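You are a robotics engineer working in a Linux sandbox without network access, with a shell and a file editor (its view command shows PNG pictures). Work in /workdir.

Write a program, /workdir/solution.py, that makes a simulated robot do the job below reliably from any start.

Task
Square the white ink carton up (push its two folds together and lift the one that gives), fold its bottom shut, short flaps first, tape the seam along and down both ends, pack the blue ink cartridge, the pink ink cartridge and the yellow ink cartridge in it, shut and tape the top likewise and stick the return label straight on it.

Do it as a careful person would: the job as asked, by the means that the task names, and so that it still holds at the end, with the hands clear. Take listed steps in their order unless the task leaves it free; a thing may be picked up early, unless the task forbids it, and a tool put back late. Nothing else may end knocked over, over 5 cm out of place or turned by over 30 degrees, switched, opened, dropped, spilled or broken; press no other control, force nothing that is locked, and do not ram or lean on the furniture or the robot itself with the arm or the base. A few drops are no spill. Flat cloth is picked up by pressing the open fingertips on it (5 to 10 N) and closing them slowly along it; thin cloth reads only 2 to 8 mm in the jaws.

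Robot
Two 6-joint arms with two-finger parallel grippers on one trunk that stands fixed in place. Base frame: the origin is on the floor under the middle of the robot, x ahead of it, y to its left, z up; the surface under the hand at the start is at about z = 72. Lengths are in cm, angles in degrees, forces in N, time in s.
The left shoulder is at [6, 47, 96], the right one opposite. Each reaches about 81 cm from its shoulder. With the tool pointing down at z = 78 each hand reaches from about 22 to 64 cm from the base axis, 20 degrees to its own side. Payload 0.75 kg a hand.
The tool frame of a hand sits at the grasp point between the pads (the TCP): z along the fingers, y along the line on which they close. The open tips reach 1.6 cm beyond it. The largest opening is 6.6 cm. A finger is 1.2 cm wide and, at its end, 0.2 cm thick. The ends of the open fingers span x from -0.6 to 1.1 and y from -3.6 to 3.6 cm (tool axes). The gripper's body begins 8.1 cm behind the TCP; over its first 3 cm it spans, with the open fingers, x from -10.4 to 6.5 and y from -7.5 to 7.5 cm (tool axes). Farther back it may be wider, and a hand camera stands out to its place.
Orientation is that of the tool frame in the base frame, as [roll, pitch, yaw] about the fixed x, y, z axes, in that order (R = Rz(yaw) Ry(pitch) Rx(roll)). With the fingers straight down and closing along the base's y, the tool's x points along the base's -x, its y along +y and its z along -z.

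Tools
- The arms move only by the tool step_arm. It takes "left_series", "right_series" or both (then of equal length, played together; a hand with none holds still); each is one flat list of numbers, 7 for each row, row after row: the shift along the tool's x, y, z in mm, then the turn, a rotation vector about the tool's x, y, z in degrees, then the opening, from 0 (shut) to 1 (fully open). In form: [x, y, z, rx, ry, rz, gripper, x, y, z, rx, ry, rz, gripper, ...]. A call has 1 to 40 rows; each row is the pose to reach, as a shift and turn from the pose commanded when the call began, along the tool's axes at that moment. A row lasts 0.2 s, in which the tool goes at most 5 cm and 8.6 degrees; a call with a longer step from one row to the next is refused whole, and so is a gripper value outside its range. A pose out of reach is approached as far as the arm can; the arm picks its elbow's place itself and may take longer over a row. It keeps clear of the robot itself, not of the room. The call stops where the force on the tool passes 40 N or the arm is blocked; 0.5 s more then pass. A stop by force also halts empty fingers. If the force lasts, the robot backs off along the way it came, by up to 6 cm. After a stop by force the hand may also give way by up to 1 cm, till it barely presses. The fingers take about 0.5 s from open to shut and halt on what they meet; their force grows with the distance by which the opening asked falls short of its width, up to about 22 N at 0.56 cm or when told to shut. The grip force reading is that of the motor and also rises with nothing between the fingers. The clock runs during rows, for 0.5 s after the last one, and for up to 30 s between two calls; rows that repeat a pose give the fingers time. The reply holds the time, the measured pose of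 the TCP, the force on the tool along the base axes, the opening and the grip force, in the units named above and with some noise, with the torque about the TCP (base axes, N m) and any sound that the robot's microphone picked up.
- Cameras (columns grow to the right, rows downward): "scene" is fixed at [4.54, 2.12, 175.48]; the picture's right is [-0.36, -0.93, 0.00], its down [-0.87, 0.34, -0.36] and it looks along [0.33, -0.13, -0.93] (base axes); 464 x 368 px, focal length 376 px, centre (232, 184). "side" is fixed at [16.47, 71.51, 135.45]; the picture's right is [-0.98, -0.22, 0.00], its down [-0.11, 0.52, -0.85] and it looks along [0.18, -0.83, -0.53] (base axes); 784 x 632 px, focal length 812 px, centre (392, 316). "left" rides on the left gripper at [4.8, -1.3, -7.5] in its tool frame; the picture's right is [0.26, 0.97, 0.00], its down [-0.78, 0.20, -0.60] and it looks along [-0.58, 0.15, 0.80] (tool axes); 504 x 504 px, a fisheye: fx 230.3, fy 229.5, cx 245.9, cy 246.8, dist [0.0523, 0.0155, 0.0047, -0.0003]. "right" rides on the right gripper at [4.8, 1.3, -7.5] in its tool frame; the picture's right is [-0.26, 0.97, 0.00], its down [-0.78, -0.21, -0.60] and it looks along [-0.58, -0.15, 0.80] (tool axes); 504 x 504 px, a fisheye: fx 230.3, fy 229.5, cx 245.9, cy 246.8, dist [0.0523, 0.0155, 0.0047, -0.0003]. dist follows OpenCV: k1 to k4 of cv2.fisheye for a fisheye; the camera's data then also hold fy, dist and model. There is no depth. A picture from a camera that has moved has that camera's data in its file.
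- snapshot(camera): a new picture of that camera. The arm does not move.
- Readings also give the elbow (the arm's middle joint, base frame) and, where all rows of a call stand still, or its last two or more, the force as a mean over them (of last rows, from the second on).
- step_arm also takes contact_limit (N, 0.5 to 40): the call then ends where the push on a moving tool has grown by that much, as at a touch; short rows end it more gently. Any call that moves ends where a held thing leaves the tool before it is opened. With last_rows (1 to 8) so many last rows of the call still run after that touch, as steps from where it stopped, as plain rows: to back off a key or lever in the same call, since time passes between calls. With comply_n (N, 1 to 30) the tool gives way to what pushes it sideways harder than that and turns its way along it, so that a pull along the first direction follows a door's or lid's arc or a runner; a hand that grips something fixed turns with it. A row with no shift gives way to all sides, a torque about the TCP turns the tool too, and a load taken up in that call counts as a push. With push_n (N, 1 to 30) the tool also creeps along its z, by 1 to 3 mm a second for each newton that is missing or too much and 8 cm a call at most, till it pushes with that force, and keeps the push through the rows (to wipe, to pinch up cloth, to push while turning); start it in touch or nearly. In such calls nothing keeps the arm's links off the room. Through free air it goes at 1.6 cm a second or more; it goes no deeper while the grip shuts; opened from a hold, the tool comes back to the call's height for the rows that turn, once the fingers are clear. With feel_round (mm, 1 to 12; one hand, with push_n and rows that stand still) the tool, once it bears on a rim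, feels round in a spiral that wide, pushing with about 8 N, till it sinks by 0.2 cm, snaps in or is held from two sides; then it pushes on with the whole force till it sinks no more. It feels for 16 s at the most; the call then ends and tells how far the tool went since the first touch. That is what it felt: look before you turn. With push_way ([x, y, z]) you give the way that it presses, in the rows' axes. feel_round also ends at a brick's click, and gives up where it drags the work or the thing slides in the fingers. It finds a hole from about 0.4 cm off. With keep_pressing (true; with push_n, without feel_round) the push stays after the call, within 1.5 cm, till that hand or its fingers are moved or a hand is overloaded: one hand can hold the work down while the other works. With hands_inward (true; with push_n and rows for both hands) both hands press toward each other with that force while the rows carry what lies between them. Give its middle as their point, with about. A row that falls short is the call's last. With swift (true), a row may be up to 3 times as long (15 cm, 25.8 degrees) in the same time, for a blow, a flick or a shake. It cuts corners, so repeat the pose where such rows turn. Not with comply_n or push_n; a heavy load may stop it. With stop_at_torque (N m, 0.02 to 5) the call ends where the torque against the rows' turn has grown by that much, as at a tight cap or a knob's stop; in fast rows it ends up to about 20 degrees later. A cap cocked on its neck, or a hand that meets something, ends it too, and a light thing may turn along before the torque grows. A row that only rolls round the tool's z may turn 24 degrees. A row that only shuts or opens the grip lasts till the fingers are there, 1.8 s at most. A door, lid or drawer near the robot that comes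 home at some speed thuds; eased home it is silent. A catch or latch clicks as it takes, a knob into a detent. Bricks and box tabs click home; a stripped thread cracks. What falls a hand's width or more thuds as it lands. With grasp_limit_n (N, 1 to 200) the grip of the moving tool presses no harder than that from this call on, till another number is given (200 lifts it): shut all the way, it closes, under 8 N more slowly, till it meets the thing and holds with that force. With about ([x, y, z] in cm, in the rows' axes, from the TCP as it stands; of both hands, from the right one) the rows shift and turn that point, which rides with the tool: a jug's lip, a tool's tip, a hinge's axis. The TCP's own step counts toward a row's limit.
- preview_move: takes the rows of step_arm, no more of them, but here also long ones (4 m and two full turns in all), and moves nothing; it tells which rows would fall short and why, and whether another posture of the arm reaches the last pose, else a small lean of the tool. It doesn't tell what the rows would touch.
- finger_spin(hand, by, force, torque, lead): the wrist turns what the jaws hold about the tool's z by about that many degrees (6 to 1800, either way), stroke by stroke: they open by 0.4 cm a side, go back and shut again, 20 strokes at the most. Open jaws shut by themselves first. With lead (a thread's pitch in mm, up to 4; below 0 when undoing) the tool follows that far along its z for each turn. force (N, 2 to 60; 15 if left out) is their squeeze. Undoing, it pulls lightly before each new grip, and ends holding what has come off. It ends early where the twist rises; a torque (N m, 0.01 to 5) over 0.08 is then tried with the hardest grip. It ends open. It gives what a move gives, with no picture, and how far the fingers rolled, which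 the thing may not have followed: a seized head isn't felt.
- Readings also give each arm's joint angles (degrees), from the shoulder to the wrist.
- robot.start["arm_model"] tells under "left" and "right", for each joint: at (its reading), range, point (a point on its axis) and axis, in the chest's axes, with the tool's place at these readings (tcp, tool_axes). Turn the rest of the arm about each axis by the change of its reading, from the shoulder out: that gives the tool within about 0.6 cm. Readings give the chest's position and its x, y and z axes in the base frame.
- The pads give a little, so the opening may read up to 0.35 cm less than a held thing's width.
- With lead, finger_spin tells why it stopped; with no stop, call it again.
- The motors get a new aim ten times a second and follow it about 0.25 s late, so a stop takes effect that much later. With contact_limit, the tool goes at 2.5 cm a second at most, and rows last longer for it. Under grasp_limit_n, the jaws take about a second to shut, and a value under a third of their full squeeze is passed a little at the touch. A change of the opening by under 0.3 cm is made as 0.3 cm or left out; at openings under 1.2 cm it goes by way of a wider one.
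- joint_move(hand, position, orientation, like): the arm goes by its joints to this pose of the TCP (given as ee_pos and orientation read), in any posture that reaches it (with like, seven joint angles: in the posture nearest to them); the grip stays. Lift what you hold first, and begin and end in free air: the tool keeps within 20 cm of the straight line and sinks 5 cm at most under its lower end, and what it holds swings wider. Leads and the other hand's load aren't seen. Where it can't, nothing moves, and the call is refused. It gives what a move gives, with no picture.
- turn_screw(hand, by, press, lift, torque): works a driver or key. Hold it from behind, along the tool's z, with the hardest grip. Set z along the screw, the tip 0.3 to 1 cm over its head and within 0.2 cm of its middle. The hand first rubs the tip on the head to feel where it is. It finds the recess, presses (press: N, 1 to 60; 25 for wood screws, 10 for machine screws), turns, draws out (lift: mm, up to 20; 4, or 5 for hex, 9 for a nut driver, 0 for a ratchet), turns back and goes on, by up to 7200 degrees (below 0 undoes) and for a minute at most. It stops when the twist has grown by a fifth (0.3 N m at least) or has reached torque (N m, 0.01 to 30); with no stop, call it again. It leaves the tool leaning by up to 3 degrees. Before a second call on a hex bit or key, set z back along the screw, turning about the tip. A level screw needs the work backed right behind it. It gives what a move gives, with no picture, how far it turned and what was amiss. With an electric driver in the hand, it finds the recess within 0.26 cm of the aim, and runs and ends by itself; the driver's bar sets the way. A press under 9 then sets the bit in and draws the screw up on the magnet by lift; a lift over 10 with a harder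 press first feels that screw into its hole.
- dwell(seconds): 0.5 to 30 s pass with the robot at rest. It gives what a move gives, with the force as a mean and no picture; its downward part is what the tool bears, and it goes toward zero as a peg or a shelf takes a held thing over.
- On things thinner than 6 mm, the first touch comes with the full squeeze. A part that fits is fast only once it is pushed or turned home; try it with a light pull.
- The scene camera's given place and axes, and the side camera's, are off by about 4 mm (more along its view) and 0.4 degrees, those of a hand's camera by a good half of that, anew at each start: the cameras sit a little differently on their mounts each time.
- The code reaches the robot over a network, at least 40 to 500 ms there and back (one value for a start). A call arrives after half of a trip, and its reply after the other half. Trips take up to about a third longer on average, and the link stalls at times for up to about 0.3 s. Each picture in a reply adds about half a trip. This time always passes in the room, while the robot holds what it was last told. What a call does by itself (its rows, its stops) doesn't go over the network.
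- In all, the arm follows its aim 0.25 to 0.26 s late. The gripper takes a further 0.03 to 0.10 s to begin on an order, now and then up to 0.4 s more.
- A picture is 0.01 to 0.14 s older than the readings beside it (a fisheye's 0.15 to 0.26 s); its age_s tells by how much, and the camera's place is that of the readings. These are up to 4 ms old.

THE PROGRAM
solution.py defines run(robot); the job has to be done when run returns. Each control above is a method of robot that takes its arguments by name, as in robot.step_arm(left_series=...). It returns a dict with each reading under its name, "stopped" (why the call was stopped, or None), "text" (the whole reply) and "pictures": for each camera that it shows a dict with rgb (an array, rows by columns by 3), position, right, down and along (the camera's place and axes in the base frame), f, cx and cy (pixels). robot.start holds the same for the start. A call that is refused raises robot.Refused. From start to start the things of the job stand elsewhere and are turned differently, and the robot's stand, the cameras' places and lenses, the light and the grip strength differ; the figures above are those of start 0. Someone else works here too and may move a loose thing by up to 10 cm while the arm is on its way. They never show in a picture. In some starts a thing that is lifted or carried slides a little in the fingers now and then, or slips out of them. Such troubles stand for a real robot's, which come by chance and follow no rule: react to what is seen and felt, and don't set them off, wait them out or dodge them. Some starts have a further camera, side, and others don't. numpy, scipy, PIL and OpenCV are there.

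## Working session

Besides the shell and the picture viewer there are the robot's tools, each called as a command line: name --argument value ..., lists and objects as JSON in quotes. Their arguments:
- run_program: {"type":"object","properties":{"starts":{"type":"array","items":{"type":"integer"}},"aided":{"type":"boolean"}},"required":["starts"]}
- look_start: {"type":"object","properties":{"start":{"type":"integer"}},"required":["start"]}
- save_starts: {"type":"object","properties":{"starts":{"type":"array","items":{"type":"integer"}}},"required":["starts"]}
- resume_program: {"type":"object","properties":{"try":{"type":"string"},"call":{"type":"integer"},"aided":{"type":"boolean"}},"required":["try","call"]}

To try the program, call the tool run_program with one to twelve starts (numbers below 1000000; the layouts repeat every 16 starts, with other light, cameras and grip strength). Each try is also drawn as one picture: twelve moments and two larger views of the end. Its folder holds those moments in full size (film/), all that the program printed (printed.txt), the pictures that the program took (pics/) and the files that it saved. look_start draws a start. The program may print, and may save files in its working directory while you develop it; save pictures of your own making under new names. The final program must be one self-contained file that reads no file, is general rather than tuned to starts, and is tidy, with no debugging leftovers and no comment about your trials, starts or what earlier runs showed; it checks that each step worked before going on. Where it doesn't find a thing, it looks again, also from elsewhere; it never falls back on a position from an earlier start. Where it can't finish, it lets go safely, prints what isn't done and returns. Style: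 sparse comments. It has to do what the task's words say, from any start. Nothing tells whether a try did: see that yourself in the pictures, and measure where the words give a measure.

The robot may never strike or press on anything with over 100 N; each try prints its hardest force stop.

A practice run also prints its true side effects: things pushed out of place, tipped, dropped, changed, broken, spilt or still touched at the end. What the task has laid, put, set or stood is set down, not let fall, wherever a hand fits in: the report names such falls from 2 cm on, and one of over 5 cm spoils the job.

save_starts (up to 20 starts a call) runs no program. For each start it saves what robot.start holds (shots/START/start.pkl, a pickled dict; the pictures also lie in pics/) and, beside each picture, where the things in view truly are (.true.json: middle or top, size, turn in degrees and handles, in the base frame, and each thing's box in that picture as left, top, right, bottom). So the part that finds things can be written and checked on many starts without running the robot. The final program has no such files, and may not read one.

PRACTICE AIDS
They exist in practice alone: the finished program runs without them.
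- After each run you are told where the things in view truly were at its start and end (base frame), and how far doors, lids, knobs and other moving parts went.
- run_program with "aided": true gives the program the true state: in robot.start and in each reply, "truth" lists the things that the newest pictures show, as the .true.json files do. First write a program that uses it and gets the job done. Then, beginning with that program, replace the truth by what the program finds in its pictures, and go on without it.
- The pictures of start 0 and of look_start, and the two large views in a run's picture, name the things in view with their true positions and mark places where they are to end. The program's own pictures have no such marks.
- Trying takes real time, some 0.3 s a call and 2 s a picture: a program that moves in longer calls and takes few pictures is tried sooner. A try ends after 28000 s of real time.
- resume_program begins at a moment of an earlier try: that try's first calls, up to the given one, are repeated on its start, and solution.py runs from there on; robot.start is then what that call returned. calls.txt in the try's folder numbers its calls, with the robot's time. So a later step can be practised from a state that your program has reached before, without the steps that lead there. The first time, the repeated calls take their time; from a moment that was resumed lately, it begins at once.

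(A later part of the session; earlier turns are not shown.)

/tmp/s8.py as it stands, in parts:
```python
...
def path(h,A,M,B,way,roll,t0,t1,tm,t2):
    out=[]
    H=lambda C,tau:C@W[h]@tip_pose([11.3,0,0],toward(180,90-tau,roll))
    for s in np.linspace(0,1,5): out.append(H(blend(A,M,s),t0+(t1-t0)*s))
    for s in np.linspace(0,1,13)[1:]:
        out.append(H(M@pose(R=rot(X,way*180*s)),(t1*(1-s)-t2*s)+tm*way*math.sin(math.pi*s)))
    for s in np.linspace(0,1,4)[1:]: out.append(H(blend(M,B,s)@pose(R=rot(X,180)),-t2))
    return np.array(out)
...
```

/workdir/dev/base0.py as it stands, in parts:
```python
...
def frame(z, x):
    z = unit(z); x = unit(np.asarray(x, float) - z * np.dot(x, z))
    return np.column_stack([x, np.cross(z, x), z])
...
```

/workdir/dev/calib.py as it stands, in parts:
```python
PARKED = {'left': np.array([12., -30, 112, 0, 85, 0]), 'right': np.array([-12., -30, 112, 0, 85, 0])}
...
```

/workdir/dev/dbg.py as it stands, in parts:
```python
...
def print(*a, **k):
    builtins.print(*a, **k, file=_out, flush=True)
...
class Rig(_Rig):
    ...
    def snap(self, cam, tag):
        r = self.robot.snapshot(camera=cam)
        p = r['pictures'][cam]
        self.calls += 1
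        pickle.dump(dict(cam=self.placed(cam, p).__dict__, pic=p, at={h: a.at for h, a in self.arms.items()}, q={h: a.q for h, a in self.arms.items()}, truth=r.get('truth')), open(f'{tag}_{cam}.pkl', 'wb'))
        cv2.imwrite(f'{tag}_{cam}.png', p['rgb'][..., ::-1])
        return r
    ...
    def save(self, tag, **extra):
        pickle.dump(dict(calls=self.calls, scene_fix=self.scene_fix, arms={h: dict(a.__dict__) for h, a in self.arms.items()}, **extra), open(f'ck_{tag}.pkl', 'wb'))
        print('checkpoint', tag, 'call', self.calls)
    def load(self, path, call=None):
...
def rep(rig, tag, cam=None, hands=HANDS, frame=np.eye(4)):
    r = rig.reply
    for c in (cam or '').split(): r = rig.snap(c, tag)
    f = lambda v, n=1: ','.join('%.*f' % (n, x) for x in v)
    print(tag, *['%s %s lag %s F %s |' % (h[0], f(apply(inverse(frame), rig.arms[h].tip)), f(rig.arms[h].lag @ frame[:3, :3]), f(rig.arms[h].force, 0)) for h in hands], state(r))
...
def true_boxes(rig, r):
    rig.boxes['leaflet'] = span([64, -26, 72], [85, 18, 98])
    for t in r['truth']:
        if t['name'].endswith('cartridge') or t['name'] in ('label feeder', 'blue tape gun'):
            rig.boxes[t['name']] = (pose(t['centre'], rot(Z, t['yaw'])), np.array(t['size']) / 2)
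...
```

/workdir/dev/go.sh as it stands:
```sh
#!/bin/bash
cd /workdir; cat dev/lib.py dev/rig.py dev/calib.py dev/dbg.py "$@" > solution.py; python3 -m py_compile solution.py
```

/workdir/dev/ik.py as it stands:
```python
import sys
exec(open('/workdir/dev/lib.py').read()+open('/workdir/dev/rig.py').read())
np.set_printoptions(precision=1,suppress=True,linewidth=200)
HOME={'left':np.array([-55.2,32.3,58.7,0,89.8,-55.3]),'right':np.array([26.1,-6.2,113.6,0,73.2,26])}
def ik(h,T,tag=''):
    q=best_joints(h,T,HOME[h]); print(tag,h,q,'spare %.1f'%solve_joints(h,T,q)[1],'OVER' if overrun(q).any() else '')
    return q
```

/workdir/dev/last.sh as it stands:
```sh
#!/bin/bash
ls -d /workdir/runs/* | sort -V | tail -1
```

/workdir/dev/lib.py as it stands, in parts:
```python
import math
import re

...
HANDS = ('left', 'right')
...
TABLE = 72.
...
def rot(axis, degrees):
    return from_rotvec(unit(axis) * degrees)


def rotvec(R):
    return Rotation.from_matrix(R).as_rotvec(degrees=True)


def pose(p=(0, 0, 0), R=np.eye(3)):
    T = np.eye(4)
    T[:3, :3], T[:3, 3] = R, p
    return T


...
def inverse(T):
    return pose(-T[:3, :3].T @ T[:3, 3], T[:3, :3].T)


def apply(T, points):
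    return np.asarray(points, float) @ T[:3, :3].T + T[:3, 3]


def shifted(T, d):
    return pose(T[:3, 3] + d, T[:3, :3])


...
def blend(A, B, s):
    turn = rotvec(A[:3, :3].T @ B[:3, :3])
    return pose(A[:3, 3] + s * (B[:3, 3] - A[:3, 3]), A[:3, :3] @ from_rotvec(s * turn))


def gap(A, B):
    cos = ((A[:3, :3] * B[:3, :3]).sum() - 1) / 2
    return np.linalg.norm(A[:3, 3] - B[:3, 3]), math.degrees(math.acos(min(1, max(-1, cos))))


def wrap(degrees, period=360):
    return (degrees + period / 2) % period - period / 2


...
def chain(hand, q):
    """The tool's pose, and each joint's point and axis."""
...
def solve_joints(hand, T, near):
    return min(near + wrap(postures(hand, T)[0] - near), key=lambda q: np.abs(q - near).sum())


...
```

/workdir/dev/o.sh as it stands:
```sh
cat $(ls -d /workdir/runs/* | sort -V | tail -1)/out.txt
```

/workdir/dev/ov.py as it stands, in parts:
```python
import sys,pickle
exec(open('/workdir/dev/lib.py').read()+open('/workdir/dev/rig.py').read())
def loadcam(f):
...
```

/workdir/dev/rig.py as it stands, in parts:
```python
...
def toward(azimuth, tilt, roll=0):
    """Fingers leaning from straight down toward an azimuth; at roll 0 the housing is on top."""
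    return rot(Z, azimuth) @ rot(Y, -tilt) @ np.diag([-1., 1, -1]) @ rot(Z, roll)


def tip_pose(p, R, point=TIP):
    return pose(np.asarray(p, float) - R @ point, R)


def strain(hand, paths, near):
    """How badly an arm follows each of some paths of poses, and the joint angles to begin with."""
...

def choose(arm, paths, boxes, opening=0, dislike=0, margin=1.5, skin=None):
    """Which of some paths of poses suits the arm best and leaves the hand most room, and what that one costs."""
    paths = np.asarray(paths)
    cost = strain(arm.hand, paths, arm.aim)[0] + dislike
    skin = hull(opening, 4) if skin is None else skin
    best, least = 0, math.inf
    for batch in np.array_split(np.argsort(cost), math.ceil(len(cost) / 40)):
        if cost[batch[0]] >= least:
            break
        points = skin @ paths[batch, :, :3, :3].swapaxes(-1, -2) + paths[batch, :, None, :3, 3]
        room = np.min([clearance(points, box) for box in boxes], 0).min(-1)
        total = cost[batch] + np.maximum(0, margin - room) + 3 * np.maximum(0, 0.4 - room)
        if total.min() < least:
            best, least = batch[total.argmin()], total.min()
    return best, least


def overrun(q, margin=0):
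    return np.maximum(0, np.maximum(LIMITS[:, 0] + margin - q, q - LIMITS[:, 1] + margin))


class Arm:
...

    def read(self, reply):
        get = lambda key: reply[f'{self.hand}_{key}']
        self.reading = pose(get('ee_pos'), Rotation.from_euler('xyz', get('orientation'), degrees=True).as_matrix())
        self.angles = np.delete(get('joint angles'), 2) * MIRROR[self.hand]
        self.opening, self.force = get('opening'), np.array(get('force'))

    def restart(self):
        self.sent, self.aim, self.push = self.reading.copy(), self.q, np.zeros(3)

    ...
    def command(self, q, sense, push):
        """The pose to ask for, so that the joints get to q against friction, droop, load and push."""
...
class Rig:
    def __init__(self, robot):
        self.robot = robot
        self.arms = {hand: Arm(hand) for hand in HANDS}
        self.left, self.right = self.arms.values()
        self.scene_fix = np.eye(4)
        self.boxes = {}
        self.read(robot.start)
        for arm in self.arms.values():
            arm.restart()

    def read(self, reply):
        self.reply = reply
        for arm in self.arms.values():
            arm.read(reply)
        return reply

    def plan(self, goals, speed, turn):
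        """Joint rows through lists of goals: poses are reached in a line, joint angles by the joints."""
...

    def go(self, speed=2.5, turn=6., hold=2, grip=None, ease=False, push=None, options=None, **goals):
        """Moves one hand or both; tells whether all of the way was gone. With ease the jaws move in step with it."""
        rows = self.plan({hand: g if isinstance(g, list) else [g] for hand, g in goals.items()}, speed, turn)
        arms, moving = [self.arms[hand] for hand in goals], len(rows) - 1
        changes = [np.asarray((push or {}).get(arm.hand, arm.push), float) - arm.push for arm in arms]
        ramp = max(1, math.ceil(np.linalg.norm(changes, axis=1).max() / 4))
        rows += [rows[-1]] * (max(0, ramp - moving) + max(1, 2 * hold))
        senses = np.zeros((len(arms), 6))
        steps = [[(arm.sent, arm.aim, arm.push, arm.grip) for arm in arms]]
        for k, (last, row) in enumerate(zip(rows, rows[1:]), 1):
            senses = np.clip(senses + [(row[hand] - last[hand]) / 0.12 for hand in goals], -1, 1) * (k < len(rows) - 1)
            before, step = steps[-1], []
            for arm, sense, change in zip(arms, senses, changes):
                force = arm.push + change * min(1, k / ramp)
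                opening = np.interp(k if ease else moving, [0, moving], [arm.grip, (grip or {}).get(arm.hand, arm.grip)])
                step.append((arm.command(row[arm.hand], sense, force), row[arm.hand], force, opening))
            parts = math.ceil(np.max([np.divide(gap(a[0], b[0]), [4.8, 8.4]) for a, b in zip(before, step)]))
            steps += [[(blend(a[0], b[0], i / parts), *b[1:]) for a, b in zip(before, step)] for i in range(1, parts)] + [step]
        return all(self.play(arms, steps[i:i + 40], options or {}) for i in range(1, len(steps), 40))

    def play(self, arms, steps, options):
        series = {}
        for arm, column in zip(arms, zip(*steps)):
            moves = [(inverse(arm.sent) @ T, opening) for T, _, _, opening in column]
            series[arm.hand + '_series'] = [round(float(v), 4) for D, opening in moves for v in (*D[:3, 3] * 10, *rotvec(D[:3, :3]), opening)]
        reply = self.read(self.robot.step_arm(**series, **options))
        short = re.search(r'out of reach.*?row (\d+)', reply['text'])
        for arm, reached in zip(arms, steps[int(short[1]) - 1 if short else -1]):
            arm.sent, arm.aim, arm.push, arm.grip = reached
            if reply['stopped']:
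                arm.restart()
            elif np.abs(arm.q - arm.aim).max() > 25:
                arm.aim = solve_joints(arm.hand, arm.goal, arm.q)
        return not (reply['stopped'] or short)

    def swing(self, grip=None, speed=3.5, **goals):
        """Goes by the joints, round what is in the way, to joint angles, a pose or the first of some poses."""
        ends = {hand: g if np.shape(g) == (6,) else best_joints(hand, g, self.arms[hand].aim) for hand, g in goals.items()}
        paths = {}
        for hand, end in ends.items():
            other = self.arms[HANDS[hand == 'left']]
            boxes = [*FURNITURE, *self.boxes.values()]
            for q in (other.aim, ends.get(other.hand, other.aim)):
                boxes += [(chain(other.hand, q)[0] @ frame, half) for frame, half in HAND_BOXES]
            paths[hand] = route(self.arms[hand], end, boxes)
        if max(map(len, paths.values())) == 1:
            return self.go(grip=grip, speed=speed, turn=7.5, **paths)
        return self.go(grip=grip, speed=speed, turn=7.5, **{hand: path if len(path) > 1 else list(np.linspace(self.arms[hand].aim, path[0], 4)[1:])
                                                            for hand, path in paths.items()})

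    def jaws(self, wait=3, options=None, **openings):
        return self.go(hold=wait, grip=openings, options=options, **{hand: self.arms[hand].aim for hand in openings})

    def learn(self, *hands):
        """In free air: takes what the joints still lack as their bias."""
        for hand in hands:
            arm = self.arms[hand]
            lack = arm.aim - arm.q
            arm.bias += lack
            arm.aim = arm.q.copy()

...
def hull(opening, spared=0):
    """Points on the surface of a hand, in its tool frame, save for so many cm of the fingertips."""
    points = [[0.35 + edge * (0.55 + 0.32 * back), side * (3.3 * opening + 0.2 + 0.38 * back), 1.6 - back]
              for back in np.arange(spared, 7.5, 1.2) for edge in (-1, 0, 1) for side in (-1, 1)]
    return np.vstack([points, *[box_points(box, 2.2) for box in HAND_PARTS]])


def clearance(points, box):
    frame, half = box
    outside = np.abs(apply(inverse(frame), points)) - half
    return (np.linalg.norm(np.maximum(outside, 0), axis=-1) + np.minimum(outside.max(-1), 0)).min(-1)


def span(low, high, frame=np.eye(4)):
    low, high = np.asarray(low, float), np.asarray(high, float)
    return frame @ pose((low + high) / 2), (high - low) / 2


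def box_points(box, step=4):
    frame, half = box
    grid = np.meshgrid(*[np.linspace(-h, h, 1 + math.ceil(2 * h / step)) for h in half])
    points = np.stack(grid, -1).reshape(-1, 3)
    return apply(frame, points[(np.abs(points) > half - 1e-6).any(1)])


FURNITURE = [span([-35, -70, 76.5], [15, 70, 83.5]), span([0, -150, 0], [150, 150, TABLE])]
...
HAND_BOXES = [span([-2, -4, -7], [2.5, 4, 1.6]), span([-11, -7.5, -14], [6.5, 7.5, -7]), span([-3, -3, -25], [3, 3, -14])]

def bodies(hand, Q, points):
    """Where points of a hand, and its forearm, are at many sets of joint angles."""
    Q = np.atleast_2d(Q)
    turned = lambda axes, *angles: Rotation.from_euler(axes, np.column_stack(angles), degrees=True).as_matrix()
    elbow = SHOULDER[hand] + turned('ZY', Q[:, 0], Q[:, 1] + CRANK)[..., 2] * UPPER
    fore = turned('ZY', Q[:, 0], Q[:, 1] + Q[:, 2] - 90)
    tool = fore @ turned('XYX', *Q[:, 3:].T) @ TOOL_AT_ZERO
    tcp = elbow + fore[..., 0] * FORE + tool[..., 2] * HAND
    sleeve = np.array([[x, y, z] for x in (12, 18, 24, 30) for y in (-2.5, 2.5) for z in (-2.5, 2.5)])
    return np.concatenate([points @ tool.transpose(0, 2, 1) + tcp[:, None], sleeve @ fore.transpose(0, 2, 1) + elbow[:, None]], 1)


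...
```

```bash
cd /workdir; cp dev/rig.py dev/rig1.py; python3 - <<'EOF'
s=open('dev/rig.py').read()
a=s.index('def choose('); b=s.index('def overrun')
s=s[:a]+'''def choose(rig, options, make, boxes, opening=0, spared=4, dislike=None, margin=1.5, cargo=None):
    """The option whose paths of poses suit the arms best and leave the hands most room, and what it costs."""
    options = list(options)
    made = [make(*option) for option in options]
    paths = {hand: np.array([path[hand] for path in made]) for hand in made[0]}
    cost = sum(strain(hand, P, rig.arms[hand].aim)[0] for hand, P in paths.items())
    cost = cost + [dislike(*option) if dislike else 0 for option in options]
    skin = hull(opening, spared) if cargo is None else np.vstack([hull(opening, spared), cargo])
    best, least = 0, math.inf
    for batch in np.array_split(np.argsort(cost), math.ceil(len(cost) / 30)):
        if cost[batch[0]] >= least:
            break
        total = cost[batch]
        for P in paths.values():
            points = skin @ P[batch, :, :3, :3].swapaxes(-1, -2) + P[batch, :, None, :3, 3]
            room = np.min([clearance(points, box) for box in boxes], 0).min(-1)
            total = total + np.maximum(0, margin - room) + 3 * np.maximum(0, 0.4 - room)
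        if total.min() < least:
            best, least = batch[total.argmin()], total.min()
    print('  choose', make.__name__, list(paths), np.round(options[best], 1), round(least, 2))
    return options[best], least


'''+s[b:]
a=s.index('    def go('); b=s.index('    def swing(')
s=s[:a]+'''    def go(self, speed=2.5, turn=6., hold=2, grip=None, ease=False, push=None, options=None, **goals):
        """Moves one hand or both; tells whether all of the way was gone. With ease the jaws move in step with it."""
        rows = self.plan({hand: g if isinstance(g, list) else [g] for hand, g in goals.items()}, speed, turn)
        arms, moving = [self.arms[hand] for hand in goals], len(rows) - 1
        changes = [(push or {}).get(arm.hand, arm.push) - arm.push for arm in arms]
        ramp = max(1, math.ceil(np.linalg.norm(changes, axis=1).max() / 4))
        rows += [rows[-1]] * (max(0, ramp - moving) + max(1, 2 * hold))
        senses, steps = np.zeros((len(arms), 6)), []
        for k, (last, row) in enumerate(zip(rows, rows[1:]), 1):
            senses = np.clip(senses + [(row[hand] - last[hand]) / 0.12 for hand in goals], -1, 1) * (k < len(rows) - 1)
            steps.append([])
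            for arm, sense, change in zip(arms, senses, changes):
                force = arm.push + change * min(1, k / ramp)
                opening = np.interp(k if ease else moving, [0, moving], [arm.grip, (grip or {}).get(arm.hand, arm.grip)])
                steps[-1].append((arm.command(row[arm.hand], sense, force), row[arm.hand], force, opening))
        return self.play(arms, steps, options or {})

    def play(self, arms, steps, options):
        """Sends steps of pose, joints, push and opening; goes on after stops that only tell of jaws losing touch."""
        for _ in range(12):
            rows, last = [], [arm.sent for arm in arms]
            for step in steps:
                parts = 1 + int(np.max([np.divide(gap(T, end[0]), [4.8, 8.4]) for T, end in zip(last, step)]))
                rows += [[(blend(T, end[0], (i + 1) / parts), *end[1:]) for T, end in zip(last, step)] for i in range(parts)]
                last = [end[0] for end in step]
            series = {}
            for arm, column in zip(arms, zip(*rows[:40])):
                moves = [(inverse(arm.sent) @ T, opening) for T, _, _, opening in column]
                series[arm.hand + '_series'] = [round(float(v), 4) for D, opening in moves for v in (*D[:3, 3] * 10, *rotvec(D[:3, :3]), opening)]
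            reply = self.read(self.robot.step_arm(**series, **options))
            short = re.search(r'out of reach.*?row (\\d+)', reply['text'])
            slipped = re.search(r'stopped in row (\\d+).*held thing left', reply['text'])
            done = int((slipped or short)[1]) if slipped or short else min(40, len(rows))
            for arm, reached in zip(arms, rows[done - 1]):
                arm.sent, arm.aim, arm.push, arm.grip = reached
                if reply['stopped']:
                    arm.restart()
                elif np.abs(arm.q - arm.aim).max() > 25:
                    arm.aim = solve_joints(arm.hand, arm.goal, arm.q)
            if short or reply['stopped'] and not slipped:
                return False
            steps = rows[max(0, done - 2):] if slipped or reply['stopped'] else rows[done:]
            if not steps:
                return True
        return False

'''+s[b:]
s=s.replace('''    def read(self, reply):
        self.reply = reply
''','''    def read(self, reply):
        self.reply = reply
        self.sounds += re.findall(r'heard:(.*)', reply['text'])
''').replace("        self.boxes = {}\n","        self.boxes, self.sounds = {}, []\n")
s=s.replace('''    def jaws(self''','''    def room(self, *but):
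        return [*FURNITURE, *[box for name, box in self.boxes.items() if name not in but]]

    def wait(self, seconds):
        self.read(self.robot.dwell(seconds=seconds))

    def heard(self, sound):
        """How often a sound was heard since last asked."""
        count = sum(len(re.findall(r'\\b' + sound, line)) for line in self.sounds)
        self.sounds = [line.replace(sound, '') for line in self.sounds]
        return count

    def jaws(self''')
s=s.replace('''            boxes = [*FURNITURE, *self.boxes.values()]
''','''            boxes = self.room()
''').replace("boxes += [(chain(other.hand, q)[0] @ frame, half) for frame, half in HAND_BOXES]","boxes += hand_boxes(chain(other.hand, q)[0])")
s=s.replace('''def bodies(''','''def hand_boxes(T):
    return [(T @ frame, half) for frame, half in HAND_BOXES]


def bodies(''')
open('dev/rig.py','w').write(s)
s=open('dev/lib.py').read()
s=s.replace("import math\n","import itertools\nimport math\n")
s=s.replace('''def wrap(''','''def sin(degrees):
    return math.sin(math.radians(degrees))


def cos(degrees):
    return math.cos(math.radians(degrees))


def heading(v):
    return math.degrees(math.atan2(v[1], v[0]))


def placed(x, y, z, yaw):
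    return pose([x, y, z], rot(Z, yaw))


def wrap(''').replace("    cos = ((A[:3, :3] * B[:3, :3]).sum() - 1) / 2\n    return np.linalg.norm(A[:3, 3] - B[:3, 3]), math.degrees(math.acos(min(1, max(-1, cos))))",
"    alike = ((A[:3, :3] * B[:3, :3]).sum() - 1) / 2\n    return np.linalg.norm(A[:3, 3] - B[:3, 3]), math.degrees(math.acos(min(1, max(-1, alike))))")
open('dev/lib.py','w').write(s)
EOF
grep -h "heard" runs/05[23]*/replies.txt | sort | uniq -c | sort -rn | head; python3 - <<'EOF'
import json
d=json.load(open('/workdir/shots/0/pics/000_scene.true.json'))
d = d if isinstance(d,list) else d.get('things',d)
for t in d:
    if 'carton' not in t['name']: print(t)
EOF
```

```text
      6 heard: rip
      2 heard: snap
      2 heard: rip, rip, rip
      1 heard: rip, rip
{'name': 'blue ink cartridge', 'centre': [24.3, -34.0, 74.6], 'size': [3.0, 9.0, 5.2], 'yaw': 3.0, 'tilt': 0, 'foot_top_z': [72.0, 77.2], 'box': [309, 195, 345, 220]}
{'name': 'pink ink cartridge', 'centre': [45.3, -34.6, 74.6], 'size': [3.0, 9.0, 5.2], 'yaw': -123.0, 'tilt': 0, 'foot_top_z': [72.0, 77.2], 'box': [289, 127, 304, 162]}
{'name': 'yellow ink cartridge', 'centre': [35.0, -33.7, 74.6], 'size': [3.0, 9.0, 5.2], 'yaw': 21.0, 'tilt': 0, 'foot_top_z': [72.0, 77.2], 'box': [294, 159, 325, 190]}
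{'name': 'return label', 'centre': [45.3, 25.5, 79.5], 'size': [7.6, 11.4, 0.0], 'yaw': -90.0, 'tilt': 0, 'foot_top_z': [79.4, 79.6], 'box': [76, 185, 105, 216]}
{'name': 'blue tape gun', 'centre': [41.2, -47.3, 74.9], 'size': [30.7, 12.5, 5.8], 'yaw': -2.0, 'tilt': 0, 'foot_top_z': [72.0, 77.8], 'handles': [[31.7, -48.7, 74.9]], 'box': [318, 118, 375, 187]}
{'name': 'label feeder', 'centre': [47.9, 25.5, 75.7], 'size': [12.0, 11.8, 7.5], 'yaw': -90.0, 'tilt': 0, 'foot_top_z': [72.0, 79.5], 'box': [66, 175, 126, 224]}
```

```bash
cd /workdir; cat > dev/job.py <<'EOF'


HALF, CARD, FLAP = np.array([11.15, 7.68]), 0.35, 7.5
RIM = {'down': 17.4, 'up': 9.95}
SPOT, WORK_YAW = np.array([41., -6]), 147
FACING = {'left': np.eye(4), 'right': pose(R=rot(Z, 180))}
ORIENTATIONS = [(azimuth, tilt, roll) for azimuth in range(0, 360, 20) for tilt in (0, 12, 24, 36, 50)
                for roll in range(0, 360, 30) if tilt or not roll]
CARTRIDGE = np.array([1.5, 4.5, 2.6])


class Failed(Exception):
    pass


class Carton:
    """The standing carton: its frame lies level with the short flaps' hinges, x toward the left hand's end."""

    def __init__(self, x, y, yaw, way, skew=90.):
        self.middle, self.yaw, self.way, self.skew = np.array([x, y]), wrap(yaw - 100, 180) + 100, way, skew
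        self.frame = placed(x, y, TABLE + RIM[way], self.yaw)

    def hinge(self, hand, kind):
        """A flap's frame: x out of the carton, y along the hinge."""
        if kind == 'short':
            return self.frame @ FACING[hand] @ pose(HALF[0] * X)
        return self.frame @ FACING[hand] @ pose(R=rot(Z, -90 if self.yaw > 90 else 90)) @ pose([HALF[1], 0, 0.4])

    def flap(self, hand, kind, angle=0):
        width = HALF[int(kind == 'short')]
        return span([-CARD / 2, -width, 0], [CARD / 2, width, FLAP], self.hinge(hand, kind) @ pose(R=rot(Y, -angle)))

    def wall(self, hand, kind):
        width = HALF[int(kind == 'short')]
        return span([-CARD / 2, -width, -RIM[self.way]], [CARD / 2, width, 0], self.hinge(hand, kind))

    def box(self, above=8., out=0.3):
        half = HALF * [1, sin(self.skew)] + [HALF[1] * abs(cos(self.skew)) + out, out]
        return span([*-half, -RIM[self.way]], [*half, above], self.frame)

    def beyond(self, hand, kind):
        """The other hand's half of the room."""
        return span([-40, -40, -20], [-HALF[int(kind == 'long')] - 0.7, 40, 40], self.hinge(hand, kind))


def on_flap(hinge, angle, radius, off=0.35, along=0.):
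    return apply(hinge, rot(Y, -angle) @ [off, along, radius])


def both(function):
    return {hand: function(hand) for hand in HANDS}


def series(stages):
    return both(lambda hand: [stage[hand] for stage in stages])


def corner_grips(frame, diagonal, skew, depth, tilt, roll=0, back=0.):
    """Both hands with their open jaws astride opposite upright edges, so far below the frame."""
    angle = skew if diagonal > 0 else 180 - skew
    edge = HALF[0] * X + diagonal * HALF[1] * rot(Z, skew) @ X - depth * Z
    out = CARD / 2 / sin(angle / 2) - 3.3 * cos(angle / 2) + 0.55 * cos(tilt) + back
    grip = tip_pose(edge + out * rot(Z, diagonal * angle / 2) @ X, toward(diagonal * angle / 2 + 180, tilt, roll))
    return both(lambda hand: frame @ FACING[hand] @ grip)


def diagonal_heading(diagonal, skew=90):
    return heading(HALF[0] * X + diagonal * HALF[1] * rot(Z, skew) @ X)


def steer(rig, carton):
    """Turns and slides the carton to the working place by its edges."""
    for _ in range(5):
        if np.linalg.norm(carton.middle - SPOT) < 2 and abs(carton.yaw - WORK_YAW) < 6:
            return carton
        turn = WORK_YAW - carton.yaw

        def stages(diagonal, part, tilt):
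            end = Carton(*SPOT, carton.yaw + part * turn, carton.way).frame
            grips = lambda frame, back=0: corner_grips(frame, diagonal, carton.skew, 2.5, tilt, back=back)
            return series([grips(carton.frame, 5), *[grips(blend(carton.frame, end, s)) for s in np.linspace(0, 1, 5)], grips(end, 5)])

        option, _ = choose(rig, itertools.product((1, -1), np.linspace(0, 1, 21), (40, 48, 56, 64)), stages, rig.room('carton'), 0.7,
                           dislike=lambda diagonal, part, tilt: abs(turn) * (1 - part) / 5)
        path, opening = stages(*option), sin((carton.skew if option[0] > 0 else 180 - carton.skew) / 2)
        rig.swing(**path, grip=both(lambda hand: opening))
        rig.learn(*HANDS)
        rig.go(**both(lambda hand: path[hand][1]), speed=1, hold=1)
        rig.go(**both(lambda hand: path[hand][2:-1]), speed=1.2, turn=3, hold=1)
        rig.go(**both(lambda hand: path[hand][-1]), hold=1)
        carton = see_carton(rig, Carton(*SPOT, carton.yaw + option[1] * turn, carton.way, carton.skew))
    raise Failed('the carton does not come to the working place')


def fingertip(rig, hand, points, boxes, spared=2.4, steepest=50):
    """Poses that lead shut fingertips along some points."""
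    shifts = np.array([pose(point) for point in points])

    def along(*orientation):
        return {hand: shifts @ tip_pose([0, 0, 0], toward(*orientation))}

    option, _ = choose(rig, [o for o in ORIENTATIONS if o[1] <= steepest], along, boxes, spared=spared, dislike=lambda _, tilt, roll: tilt / 200)
    return list(along(*option)[hand])


def splay(rig, carton, kind):
    """Bends a pair of flaps outward to make room for the hand."""
    other = 'long' if kind == 'short' else 'short'

    def path(hand):
        hinge = carton.hinge(hand, kind)
        points = [on_flap(hinge, angle, 6, -0.4) for angle in range(35, -111, -29)]
        boxes = [*rig.room('carton'), carton.beyond(hand, kind), carton.box(0), *[carton.flap(side, other) for side in HANDS]]
        return fingertip(rig, hand, [points[0] + 5 * Z, *points, points[-1] + 4 * Z, points[-1] + 12 * Z], boxes, steepest=24)

    paths = both(path)
    rig.swing(**paths, grip=both(lambda hand: 0))
    rig.learn(*HANDS)
    rig.go(**both(lambda hand: paths[hand][1:-2]), speed=1.2)
    trace(rig, 'splayed')
    rig.wait(6)
    rig.go(**both(lambda hand: paths[hand][-2:]), speed=1.5)
    trace(rig, 'released')


def pack(rig, carton):
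    """Stands the cartridges across the carton, clear of the right short flap's swing."""
    left_out = list(see_cartridges(rig))
    arm = rig.right
    for slot in (-6.2, 2.0, -2.1):
        found = see_cartridges(rig)
        name = min(left_out, key=lambda name: found[name][0, 3])
        K = found[name]
        floor = 0.35 if abs(slot) < 2.2 else 0.8
        walls = [part for hand in HANDS for kind in ('short', 'long') for part in (carton.wall(hand, kind), carton.flap(hand, kind, -62))]

        def stages(side, tilt, lean, shift, turned):
            grip = tip_pose([0, shift, 0.6], toward(side, tilt))
            pick = K @ pose(R=rot(Y, lean)) @ grip
            put = carton.frame @ placed(slot, 0, floor + CARTRIDGE[2] - RIM['up'], turned) @ grip
            return {'right': [shifted(pick, 9 * Z), pick, shifted(put, 17 * Z), put]}

        option, _ = choose(rig, itertools.product((90, -90), range(-20, 31, 10), (0, -8, 8), (0, -1, 1), (0, 180)), stages,
                           rig.room('carton', name) + walls, 0.65, spared=0, margin=1,
                           dislike=lambda side, tilt, lean, shift, turned: abs(tilt) / 100 + abs(lean) / 20 + abs(shift) / 5)
        over, pick, above, put = stages(*option)['right']
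        rig.swing(right=[over, pick, above, put], grip={'right': 0.8})
        rig.learn('right')
        rig.go(right=pick, speed=1.2)
        rig.jaws(right=0, options={'grasp_limit_n': 14})
        trace(rig, 'gripped')
        print(arm.opening)
        del rig.boxes[name]
        arm.cargo = apply(inverse(pick) @ K, box_points(span(-CARTRIDGE, CARTRIDGE), 3))
        rig.go(right=over, speed=1.5)
        rig.swing(right=[above, put])
        rig.go(right=shifted(put, 7 * Z), speed=2)
        rig.learn('right')
        rig.go(right=put, speed=1)
        trace(rig, 'put', 'scene side')
        arm.cargo = np.zeros((0, 3))
        rig.jaws(right=0.56)
        rig.go(right=above, speed=2)
        left_out.remove(name)
        trace(rig, 'packed')
    rig.jaws(right=1, options={'grasp_limit_n': 200})
EOF
cat >> dev/dbg.py <<'EOF'
def trace(rig, tag, cam='scene'):
    rig.traced = getattr(rig, 'traced', 0) + 1
    rep(rig, '%02d%s' % (rig.traced, tag), cam)
    r = pickle.load(open('%02d%s_%s.pkl' % (rig.traced, tag, cam.split()[-1]), 'rb'))
    if tag in ('put', 'packed', 'gripped') and hasattr(rig, 'known'):
        print('     ', [(t['name'][:4], list(np.round(apply(inverse(rig.known.frame), t['centre']), 1).astype(float).tolist()), round(wrap(t['yaw'] - rig.known.yaw, 180)), t['tilt']) for t in r['truth'] if 'cartridge' in t['name']])
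EOF
cat > dev/truth.py <<'EOF'
def see_carton(rig, expected):
    r = rig.snap('scene', 'see')
    c = carton(r)
    t = c['']
    th = next((c[k]['now'] for k in ('left wall', 'right wall') if k in c), None) or 180 - c['back wall']['now']
    sign = 1 if expected.way == 'down' else -1
    mid = np.array([*t['centre'][:2], 0]) - 7.68 * rot(Z, t['yaw'] + 180) @ [sign * math.cos(math.radians(th)), sign * math.sin(math.radians(th)), 0]
    found = Carton(*mid[:2], t['yaw'], expected.way, th if sign > 0 else 180 - th)
    print('carton', found.middle, found.yaw, found.skew, 'expected', expected.middle, expected.yaw)
    rig.boxes['carton'] = found.box()
    rig.known = found
    return found
def see_cartridges(rig):
    r = rig.snap('scene', 'see')
    return {t['name']: placed(*t['centre'], t['yaw']) for t in r['truth'] if t['name'].endswith('cartridge')}
EOF
sed -i 's#dev/calib.py dev/dbg.py#dev/calib.py dev/job.py dev/dbg.py dev/truth.py#' dev/go.sh
cat > dev/e37.py <<'EOF'
def run(robot):
    rig = Rig(robot)
    rig.load('055_start11/ck_upright.pkl')
    true_boxes(rig, rig.snap('scene', 's0'))
    c = see_carton(rig, Carton(40, -4, 56, 'up'))
    c = steer(rig, c)
    rig.save('steered')
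    splay(rig, c, 'long')
    c = see_carton(rig, c)
    splay(rig, c, 'short')
    c = see_carton(rig, c)
    rig.boxes['carton'] = c.box(5, 7)
    rig.swing(**PARKED)
    rig.save('splayed')
    pack(rig, c)
    rig.save('packed')
EOF
dev/go.sh dev/e37.py
```

```text
(no output)
```

resume_program --try "055_start11" --call 339 --aided true

```text
start 11: the program crashed; ended at 665 s after 28 calls; force stops 0; side effects: none; picture: runs/056_start11/film.png
truly, at the start (base frame, cm): blue ink cartridge middle [34.3, -34.0, 74.6], turned 3.0 degrees; white ink carton inside top [43.3, 0.0, 79.8], turned -90.0 degrees; pink ink cartridge middle [56.4, -33.7, 74.6], turned -82.0 degrees; yellow ink cartridge middle [47.7, -34.0, 74.6], turned 2.0 degrees; return label middle [55.3, 25.5, 79.5], turned -90.0 degrees; white ink carton left bottom flap middle [39.3, 3.5, 72.8], turned to 0.0 degrees (shut 90.0, open 0.0); white ink carton front bottom flap middle [38.9, 0.0, 72.2], turned to 0.0 degrees (shut 90.0, open 0.0); white ink carton left wall middle [47.8, 3.5, 72.8], turned to 2.0 degrees (shut 90.0, open 0.0); white ink carton right bottom flap middle [39.3, -18.5, 72.4], turned to -0.0 degrees (shut 90.0, open 0.0); white ink carton back bottom flap middle [38.9, -15.0, 73.1], turned to 0.0 degrees (shut 90.0, open 0.0); white ink carton left top flap middle [56.3, 3.5, 72.8], turned to 0.0 degrees (shut 90.0, open 0.0); white ink carton right wall middle [47.8, -18.5, 72.4], turned to 2.0 degrees (shut 90.0, open 0.0); white ink carton back wall middle [47.8, -15.0, 73.1], turned to 178.0 degrees (shut 90.0, open 0.0); white ink carton front top flap middle [56.7, 0.0, 72.2], turned to 0.0 degrees (shut 90.0, open 0.0); blue tape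 gun middle [51.2, -47.3, 74.9], turned -2.0 degrees; label feeder middle [57.9, 25.5, 75.7], turned -90.0 degrees
truly, at the end (base frame, cm): white ink carton middle [48.4, -6.5, 77.2], turned -97.0 degrees; blue ink cartridge middle [34.3, -34.0, 74.6], turned 3.0 degrees; white ink carton inside top [40.7, -5.7, 72.8], turned -97.0 degrees; pink ink cartridge middle [56.4, -33.7, 74.6], turned -82.0 degrees; yellow ink cartridge middle [48.2, -34.0, 74.6], turned -1.0 degrees; return label middle [55.3, 25.5, 79.5], turned -90.0 degrees; white ink carton left wall middle [41.9, 5.1, 77.2], turned to 87.4 degrees (shut 90.0, open 0.0); white ink carton right wall middle [39.4, -17.1, 77.2], turned to 87.4 degrees (shut 90.0, open 0.0); white ink carton left top flap middle [41.9, 5.1, 85.7], turned to -0.5 degrees (shut 90.0, open 0.0); white ink carton right top flap middle [39.4, -17.1, 85.7], turned to 0.4 degrees (shut 90.0, open 0.0); white ink carton back wall middle [33.0, -5.5, 77.2], turned to 92.6 degrees (shut 90.0, open 0.0); white ink carton front top flap middle [48.3, -6.5, 86.1], turned to 0.2 degrees (shut 90.0, open 0.0); white ink carton back top flap middle [33.1, -5.5, 86.1], turned to 1.2 degrees (shut 90.0, open 0.0); white ink carton left bottom flap middle [41.7, 1.3, 72.6], turned to 89.9 degrees (shut 90.0, open 0.0); white ink carton right bottom flap middle [39.7, -13.3, 72.7], turned to 92.1 degrees (shut 90.0, open 0.0); white ink carton front bottom flap middle [44.6, -6.1, 72.2], turned to 90.1 degrees (shut 90.0, open 0.0)
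truly, parts that move: white ink carton left bottom flap turns from 90 (shut) to 0 (open) degrees: 0 at the start, 0 to 90 on the way, 89.9 at the end; white ink carton front bottom flap turns from 90 (shut) to 0 (open) degrees: 0 at the start, 0 to 90.2 on the way, 90.1 at the end; white ink carton left wall turns from 90 (shut) to 0 (open) degrees: 2 at the start, 2 to 87.5 on the way, 87.4 at the end; white ink carton right bottom flap turns from 90 (shut) to 0 (open) degrees: -0 at the start, -0 to 92.2 on the way, 92.1 at the end; white ink carton back bottom flap turns from 90 (shut) to 0 (open) degrees: 0 at the start, 0 to 90.3 on the way, 90.2 at the end; white ink carton left top flap turns from 90 (shut) to 0 (open) degrees: 0 at the start, -0.6 to 0 on the way, -0.5 at the end; white ink carton right wall turns from 90 (shut) to 0 (open) degrees: 2 at the start, 2 to 87.5 on the way, 87.4 at the end; white ink carton back wall turns from 90 (shut) to 0 (open) degrees: 178 at the start, 92.5 to 178 on the way, 92.6 at the end
Traceback (most recent call last):
  File "solution.py", line 956, in run
    c = steer(rig, c)
  File "solution.py", line 707, in steer
    raise Failed('the carton does not come to the working place')
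<run_path>.Failed: the carton does not come to the working place
```

```bash
cd /workdir; dev/o.sh; tail -5 $(dev/last.sh)/printed.txt
```

```text
carton [40.73 -3.22] 56.0 92.6 expected [40 -4] 56.0
  choose stages ['left', 'right'] [ 1.   0.3 56. ] 14.1
carton [41.13 -5.32] 83.0 92.6 expected [41. -6.] 83.30000000000001
  choose stages ['left', 'right'] [ 1.  0. 48.] 13.67
carton [40.79 -5.28] 85.0 92.6 expected [41. -6.] 86.2
  choose stages ['left', 'right'] [ 1.  0. 48.] 13.76
carton [40.99 -5.18] 85.0 92.6 expected [41. -6.] 85.0
  choose stages ['left', 'right'] [ 1.  0. 48.] 13.78
carton [40.89 -5.38] 85.0 92.6 expected [41. -6.] 85.0
  choose stages ['left', 'right'] [ 1.  0. 48.] 13.75
carton [40.83 -5.22] 83.0 92.6 expected [41. -6.] 85.0
  File "solution.py", line 956, in run
    c = steer(rig, c)
  File "solution.py", line 707, in steer
    raise Failed('the carton does not come to the working place')
<run_path>.Failed: the carton does not come to the working place
```

```bash
cd /workdir; cat > /tmp/s10.py <<'EOF'
for f in ('lib','rig'): exec(open('/workdir/dev/%s.py'%f).read())
np.set_printoptions(precision=1, suppress=True, linewidth=220)
def cost(hand, corner, way, z):
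    best=(99,)
    out=[]
    for dev in (0,-20,20):
        c=[]
        for tilt in (35,45,55,65):
            T=tip_pose(np.array([*corner, z]), toward(way+dev,tilt))
            P=np.array([shifted(T,-5*rot(Z,way)@X),T])
            c.append(float(strain(hand,P,np.zeros(6))[0])-.3)
        out.append(min(c))
    return out
for centre in ((41,-6),(38,-4),(41,0)):
  print(centre)
  for diag in range(35,150,10):
    row=[]
    for sign in (1,-1):
        r={}
        for hand,w in (('right',diag),('left',diag+180)):
            corner=np.array(centre)-(rot(Z,w)@X*11.3)[:2]
            r[hand]=cost(hand,corner,w+sign*10.5,79.5)
        row.append('sign %+d L %s R %s'%(sign,np.array(r['left']),np.array(r['right'])))
    print(diag,*row)
EOF
python3 /tmp/s10.py
```

```text
(41, -6)
35 sign +1 L [28.7 41.1 15.6] R [0.1 0.1 0. ] sign -1 L [47.  57.1 34.6] R [0.1 0.1 0. ]
45 sign +1 L [13.7 26.7  0.7] R [0.1 0.1 0. ] sign -1 L [32.8 44.1 19.8] R [0.  0.1 0.1]
55 sign +1 L [ 0.8 13.7  0.3] R [-0.   0.1  0. ] sign -1 L [17.8 30.1  1. ] R [0.1 0.  0. ]
65 sign +1 L [0.3 0.8 0.1] R [ 0.  -0.   0.1] sign -1 L [ 0.9 15.4  0.3] R [0. 0. 0.]
75 sign +1 L [0.1 0.3 0. ] R [0.  0.  0.1] sign -1 L [0.4 0.9 0.1] R [-0. -0.  0.]
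85 sign +1 L [ 0.   0.1 -0. ] R [0.1 0.  0.1] sign -1 L [0.1 0.4 0. ] R [ 0.  -0.   0.1]
95 sign +1 L [ 0.   0.1 -0. ] R [0.1 0.  0.1] sign -1 L [0.1 0.2 0. ] R [0.  0.  0.1]
105 sign +1 L [-0.  0. -0.] R [0.1 0.1 0.3] sign -1 L [ 0.   0.1 -0. ] R [0.1 0.  0.1]
115 sign +1 L [-0.1  0.   0. ] R [0.3 0.1 0.7] sign -1 L [ 0.   0.1 -0. ] R [0.1 0.1 0.2]
125 sign +1 L [ 0.  -0.   0.1] R [ 0.8  0.4 13.1] sign -1 L [-0.  0. -0.] R [0.2 0.  0.5]
135 sign +1 L [ 0.1 -0.   0.1] R [16.  1. 26.] sign -1 L [-0. -0.  0.] R [0.6 0.3 6. ]
145 sign +1 L [0.1 0.  0.1] R [29.  17.6 38.4] sign -1 L [ 0.  -0.   0.1] R [10.9  0.7 23.6]
(38, -4)
35 sign +1 L [17.5 29.9  1. ] R [0.  0.1 0.1] sign -1 L [35.8 45.9 23.4] R [0.1 0.1 0. ]
45 sign +1 L [ 0.9 15.5  0.3] R [0.1 0.  0. ] sign -1 L [21.6 32.9  4. ] R [0.  0.1 0.1]
55 sign +1 L [0.4 0.9 0.1] R [0.1 0.1 0. ] sign -1 L [ 1.7 18.9  0.4] R [0.1 0.1 0.1]
65 sign +1 L [0.1 0.4 0. ] R [0. 0. 0.] sign -1 L [0.4 1.  0.1] R [0.1 0.1 0. ]
75 sign +1 L [0.1 0.1 0. ] R [ 0.  -0.   0.1] sign -1 L [0.2 0.4 0.1] R [-0.  0.  0.]
85 sign +1 L [ 0.   0.1 -0. ] R [0.1 0.  0.1] sign -1 L [0.1 0.2 0. ] R [ 0. -0.  0.]
95 sign +1 L [ 0.  0. -0.] R [0.1 0.  0.1] sign -1 L [0.1 0.1 0. ] R [ 0.  -0.   0.1]
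105 sign +1 L [-0.  0. -0.] R [0.1 0.1 0.2] sign -1 L [ 0.   0.1 -0. ] R [0.1 0.  0.1]
115 sign +1 L [-0. -0.  0.] R [0.2 0.1 0.5] sign -1 L [ 0.  0. -0.] R [0.1 0.  0.1]
125 sign +1 L [ 0.  -0.   0.1] R [0.5 0.2 1.8] sign -1 L [-0.  0.  0.] R [0.1 0.1 0.4]
135 sign +1 L [ 0.1 -0.   0.1] R [ 5.4  0.6 20.3] sign -1 L [-0.  -0.   0.1] R [0.4 0.1 1. ]
145 sign +1 L [0.1 0.  0.1] R [23.3  9.1 32.9] sign -1 L [ 0.  -0.   0.1] R [ 1.3  0.4 17.8]
(41, 0)
35 sign +1 L [19.8 31.7  1.7] R [ 0.   0.1 -0. ] sign -1 L [37.3 47.  25.4] R [0.1 0.1 0. ]
45 sign +1 L [ 1.  17.7  0.4] R [-0.  0.  0.] sign -1 L [23.7 34.4  8.2] R [ 0.   0.1 -0. ]
55 sign +1 L [0.4 1.  0.1] R [-0. -0.  0.] sign -1 L [ 4.4 20.9  0.5] R [-0.   0.1 -0. ]
65 sign +1 L [0.1 0.4 0. ] R [ 0. -0.  0.] sign -1 L [0.5 1.5 0.2] R [-0.  0.  0.]
75 sign +1 L [0.1 0.2 0. ] R [ 0.  -0.   0.1] sign -1 L [0.2 0.4 0.1] R [-0. -0.  0.]
85 sign +1 L [ 0.   0.1 -0. ] R [0.1 0.  0.1] sign -1 L [0.1 0.2 0. ] R [ 0.  -0.   0.1]
95 sign +1 L [ 0.   0.1 -0. ] R [0.1 0.  0.2] sign -1 L [0.1 0.1 0. ] R [ 0.  -0.   0.1]
105 sign +1 L [-0.  0. -0.] R [0.2 0.1 0.4] sign -1 L [ 0.   0.1 -0. ] R [0.1 0.  0.2]
115 sign +1 L [-0.  0.  0.] R [0.5 0.2 1.5] sign -1 L [ 0.  0. -0.] R [0.1 0.  0.4]
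125 sign +1 L [-0.  -0.   0.1] R [ 4.4  0.5 20.9] sign -1 L [-0.  0. -0.] R [0.4 0.1 1. ]
135 sign +1 L [ 0.  -0.   0.1] R [23.7  8.2 34.4] sign -1 L [-0.  0.  0.] R [ 1.   0.4 17.7]
145 sign +1 L [0.1 0.  0.1] R [37.3 25.4 47. ] sign -1 L [ 0.  -0.   0.1] R [19.8  1.7 31.7]
```

```bash
cd /workdir; python3 - <<'EOF'
s=open('dev/job.py').read()
a=s.index('def corner_grips'); b=s.index('def diagonal_heading')
s=s[:a]+'''def corner_grips(frame, diagonal, skew, depth, tilt, slant=0, roll=0, back=0.):
    """Both hands with their open jaws astride opposite upright edges, so far below the frame."""
    half = (skew if diagonal > 0 else 180 - skew) / 2
    edge = placed(*HALF[0] * X + diagonal * HALF[1] * rot(Z, skew) @ X - depth * Z, diagonal * half)
    point = [CARD / 2 / sin(half) - 3.3 * cos(half) * cos(slant), 3.3 * sin(half)**2 / cos(half) * sin(slant), 0]
    grip = edge @ tip_pose(point + (back + 0.55 * cos(tilt)) * rot(Z, slant) @ X, toward(180 + slant, tilt, roll))
    return both(lambda hand: frame @ FACING[hand] @ grip)


'''+s[b:]
s=s.replace('''        def stages(diagonal, part, tilt):''','''        def stages(diagonal, part, tilt, slant):''')
s=s.replace("2.5, tilt, back=back)","2.5, tilt, slant, back=back)")
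s=s.replace("grips(carton.frame, 5), *[grips(blend(carton.frame, end, s)) for s in np.linspace(0, 1, 5)], grips(end, 5)","grips(carton.frame, 4), *[grips(blend(carton.frame, end, s)) for s in np.linspace(0, 1, 4)], grips(end, 4)")
s=s.replace("np.linspace(0, 1, 21), (40, 48, 56, 64))","np.linspace(0, 1, 21), (40, 50, 60), (0, -20, 20))")
s=s.replace("dislike=lambda diagonal, part, tilt: abs(turn) * (1 - part) / 5)","dislike=lambda diagonal, part, tilt, slant: abs(turn) * (1 - part) / 5 + abs(slant) / 80)")
open('dev/job.py','w').write(s)
EOF
dev/go.sh dev/e37.py
```

```text
(no output)
```

resume_program --try "055_start11" --call 339 --aided true

```text
start 11: the program ran to its end; ended at 797 s after 72 calls; force stops 0; side effects: none; picture: runs/057_start11/film.png
truly, at the start (base frame, cm): blue ink cartridge middle [34.3, -34.0, 74.6], turned 3.0 degrees; white ink carton inside top [43.3, 0.0, 79.8], turned -90.0 degrees; pink ink cartridge middle [56.4, -33.7, 74.6], turned -82.0 degrees; yellow ink cartridge middle [47.7, -34.0, 74.6], turned 2.0 degrees; return label middle [55.3, 25.5, 79.5], turned -90.0 degrees; white ink carton left bottom flap middle [39.3, 3.5, 72.8], turned to 0.0 degrees (shut 90.0, open 0.0); white ink carton front bottom flap middle [38.9, 0.0, 72.2], turned to 0.0 degrees (shut 90.0, open 0.0); white ink carton left wall middle [47.8, 3.5, 72.8], turned to 2.0 degrees (shut 90.0, open 0.0); white ink carton right bottom flap middle [39.3, -18.5, 72.4], turned to -0.0 degrees (shut 90.0, open 0.0); white ink carton back bottom flap middle [38.9, -15.0, 73.1], turned to 0.0 degrees (shut 90.0, open 0.0); white ink carton left top flap middle [56.3, 3.5, 72.8], turned to 0.0 degrees (shut 90.0, open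 0.0); white ink carton right wall middle [47.8, -18.5, 72.4], turned to 2.0 degrees (shut 90.0, open 0.0); white ink carton back wall middle [47.8, -15.0, 73.1], turned to 178.0 degrees (shut 90.0, open 0.0); white ink carton front top flap middle [56.7, 0.0, 72.2], turned to 0.0 degrees (shut 90.0, open 0.0); blue tape gun middle [51.2, -47.3, 74.9], turned -2.0 degrees; label feeder middle [57.9, 25.5, 75.7], turned -90.0 degrees
truly, at the end (base frame, cm): white ink carton middle [43.6, 0.9, 77.2], turned -35.0 degrees; blue ink cartridge middle [44.5, -9.3, 75.3], turned -34.0 degrees; white ink carton inside top [39.2, -5.4, 72.8], turned -35.0 degrees; pink ink cartridge middle [40.8, -6.3, 75.0], turned -34.0 degrees; yellow ink cartridge middle [35.8, -3.5, 75.3], turned -30.0 degrees; return label middle [55.3, 25.5, 79.5], turned -90.0 degrees; white ink carton front top flap middle [45.5, 3.6, 84.3], turned to -57.8 degrees (shut 90.0, open 0.0); white ink carton back top flap middle [33.4, -14.8, 84.0], turned to -63.5 degrees (shut 90.0, open 0.0); white ink carton right top flap middle [51.5, -13.7, 83.7], turned to -61.4 degrees (shut 90.0, open 0.0); white ink carton back wall middle [35.4, -12.0, 77.2], turned to 92.6 degrees (shut 90.0, open 0.0); white ink carton left top flap middle [27.5, 2.6, 83.7], turned to -61.7 degrees (shut 90.0, open 0.0); white ink carton right wall middle [48.7, -12.0, 77.2], turned to 87.4 degrees (shut 90.0, open 0.0); white ink carton left wall middle [30.3, 0.8, 77.2], turned to 87.4 degrees (shut 90.0, open 0.0); white ink carton front bottom flap middle [41.5, -2.2, 72.2], turned to 90.1 degrees (shut 90.0, open 0.0); white ink carton back bottom flap middle [37.6, -8.9, 72.2], turned to 90.1 degrees (shut 90.0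, open 0.0); white ink carton right bottom flap middle [45.5, -9.9, 72.6], turned to 89.8 degrees (shut 90.0, open 0.0)
truly, parts that move: white ink carton left bottom flap turns from 90 (shut) to 0 (open) degrees: 0 at the start, 0 to 89.9 on the way, 89.8 at the end; white ink carton front bottom flap turns from 90 (shut) to 0 (open) degrees: 0 at the start, 0 to 90.2 on the way, 90.1 at the end; white ink carton left wall turns from 90 (shut) to 0 (open) degrees: 2 at the start, 2 to 87.4 on the way, 87.4 at the end; white ink carton right bottom flap turns from 90 (shut) to 0 (open) degrees: -0 at the start, -0 to 92.2 on the way, 89.8 at the end; white ink carton back bottom flap turns from 90 (shut) to 0 (open) degrees: 0 at the start, 0 to 90.3 on the way, 90.1 at the end; white ink carton left top flap turns from 90 (shut) to 0 (open) degrees: 0 at the start, -104.9 to 0 on the way, -61.7 at the end; white ink carton right wall turns from 90 (shut) to 0 (open) degrees: 2 at the start, 2 to 87.4 on the way, 87.4 at the end; white ink carton back wall turns from 90 (shut) to 0 (open) degrees: 178 at the start, 92.6 to 178 on the way, 92.6 at the end
```

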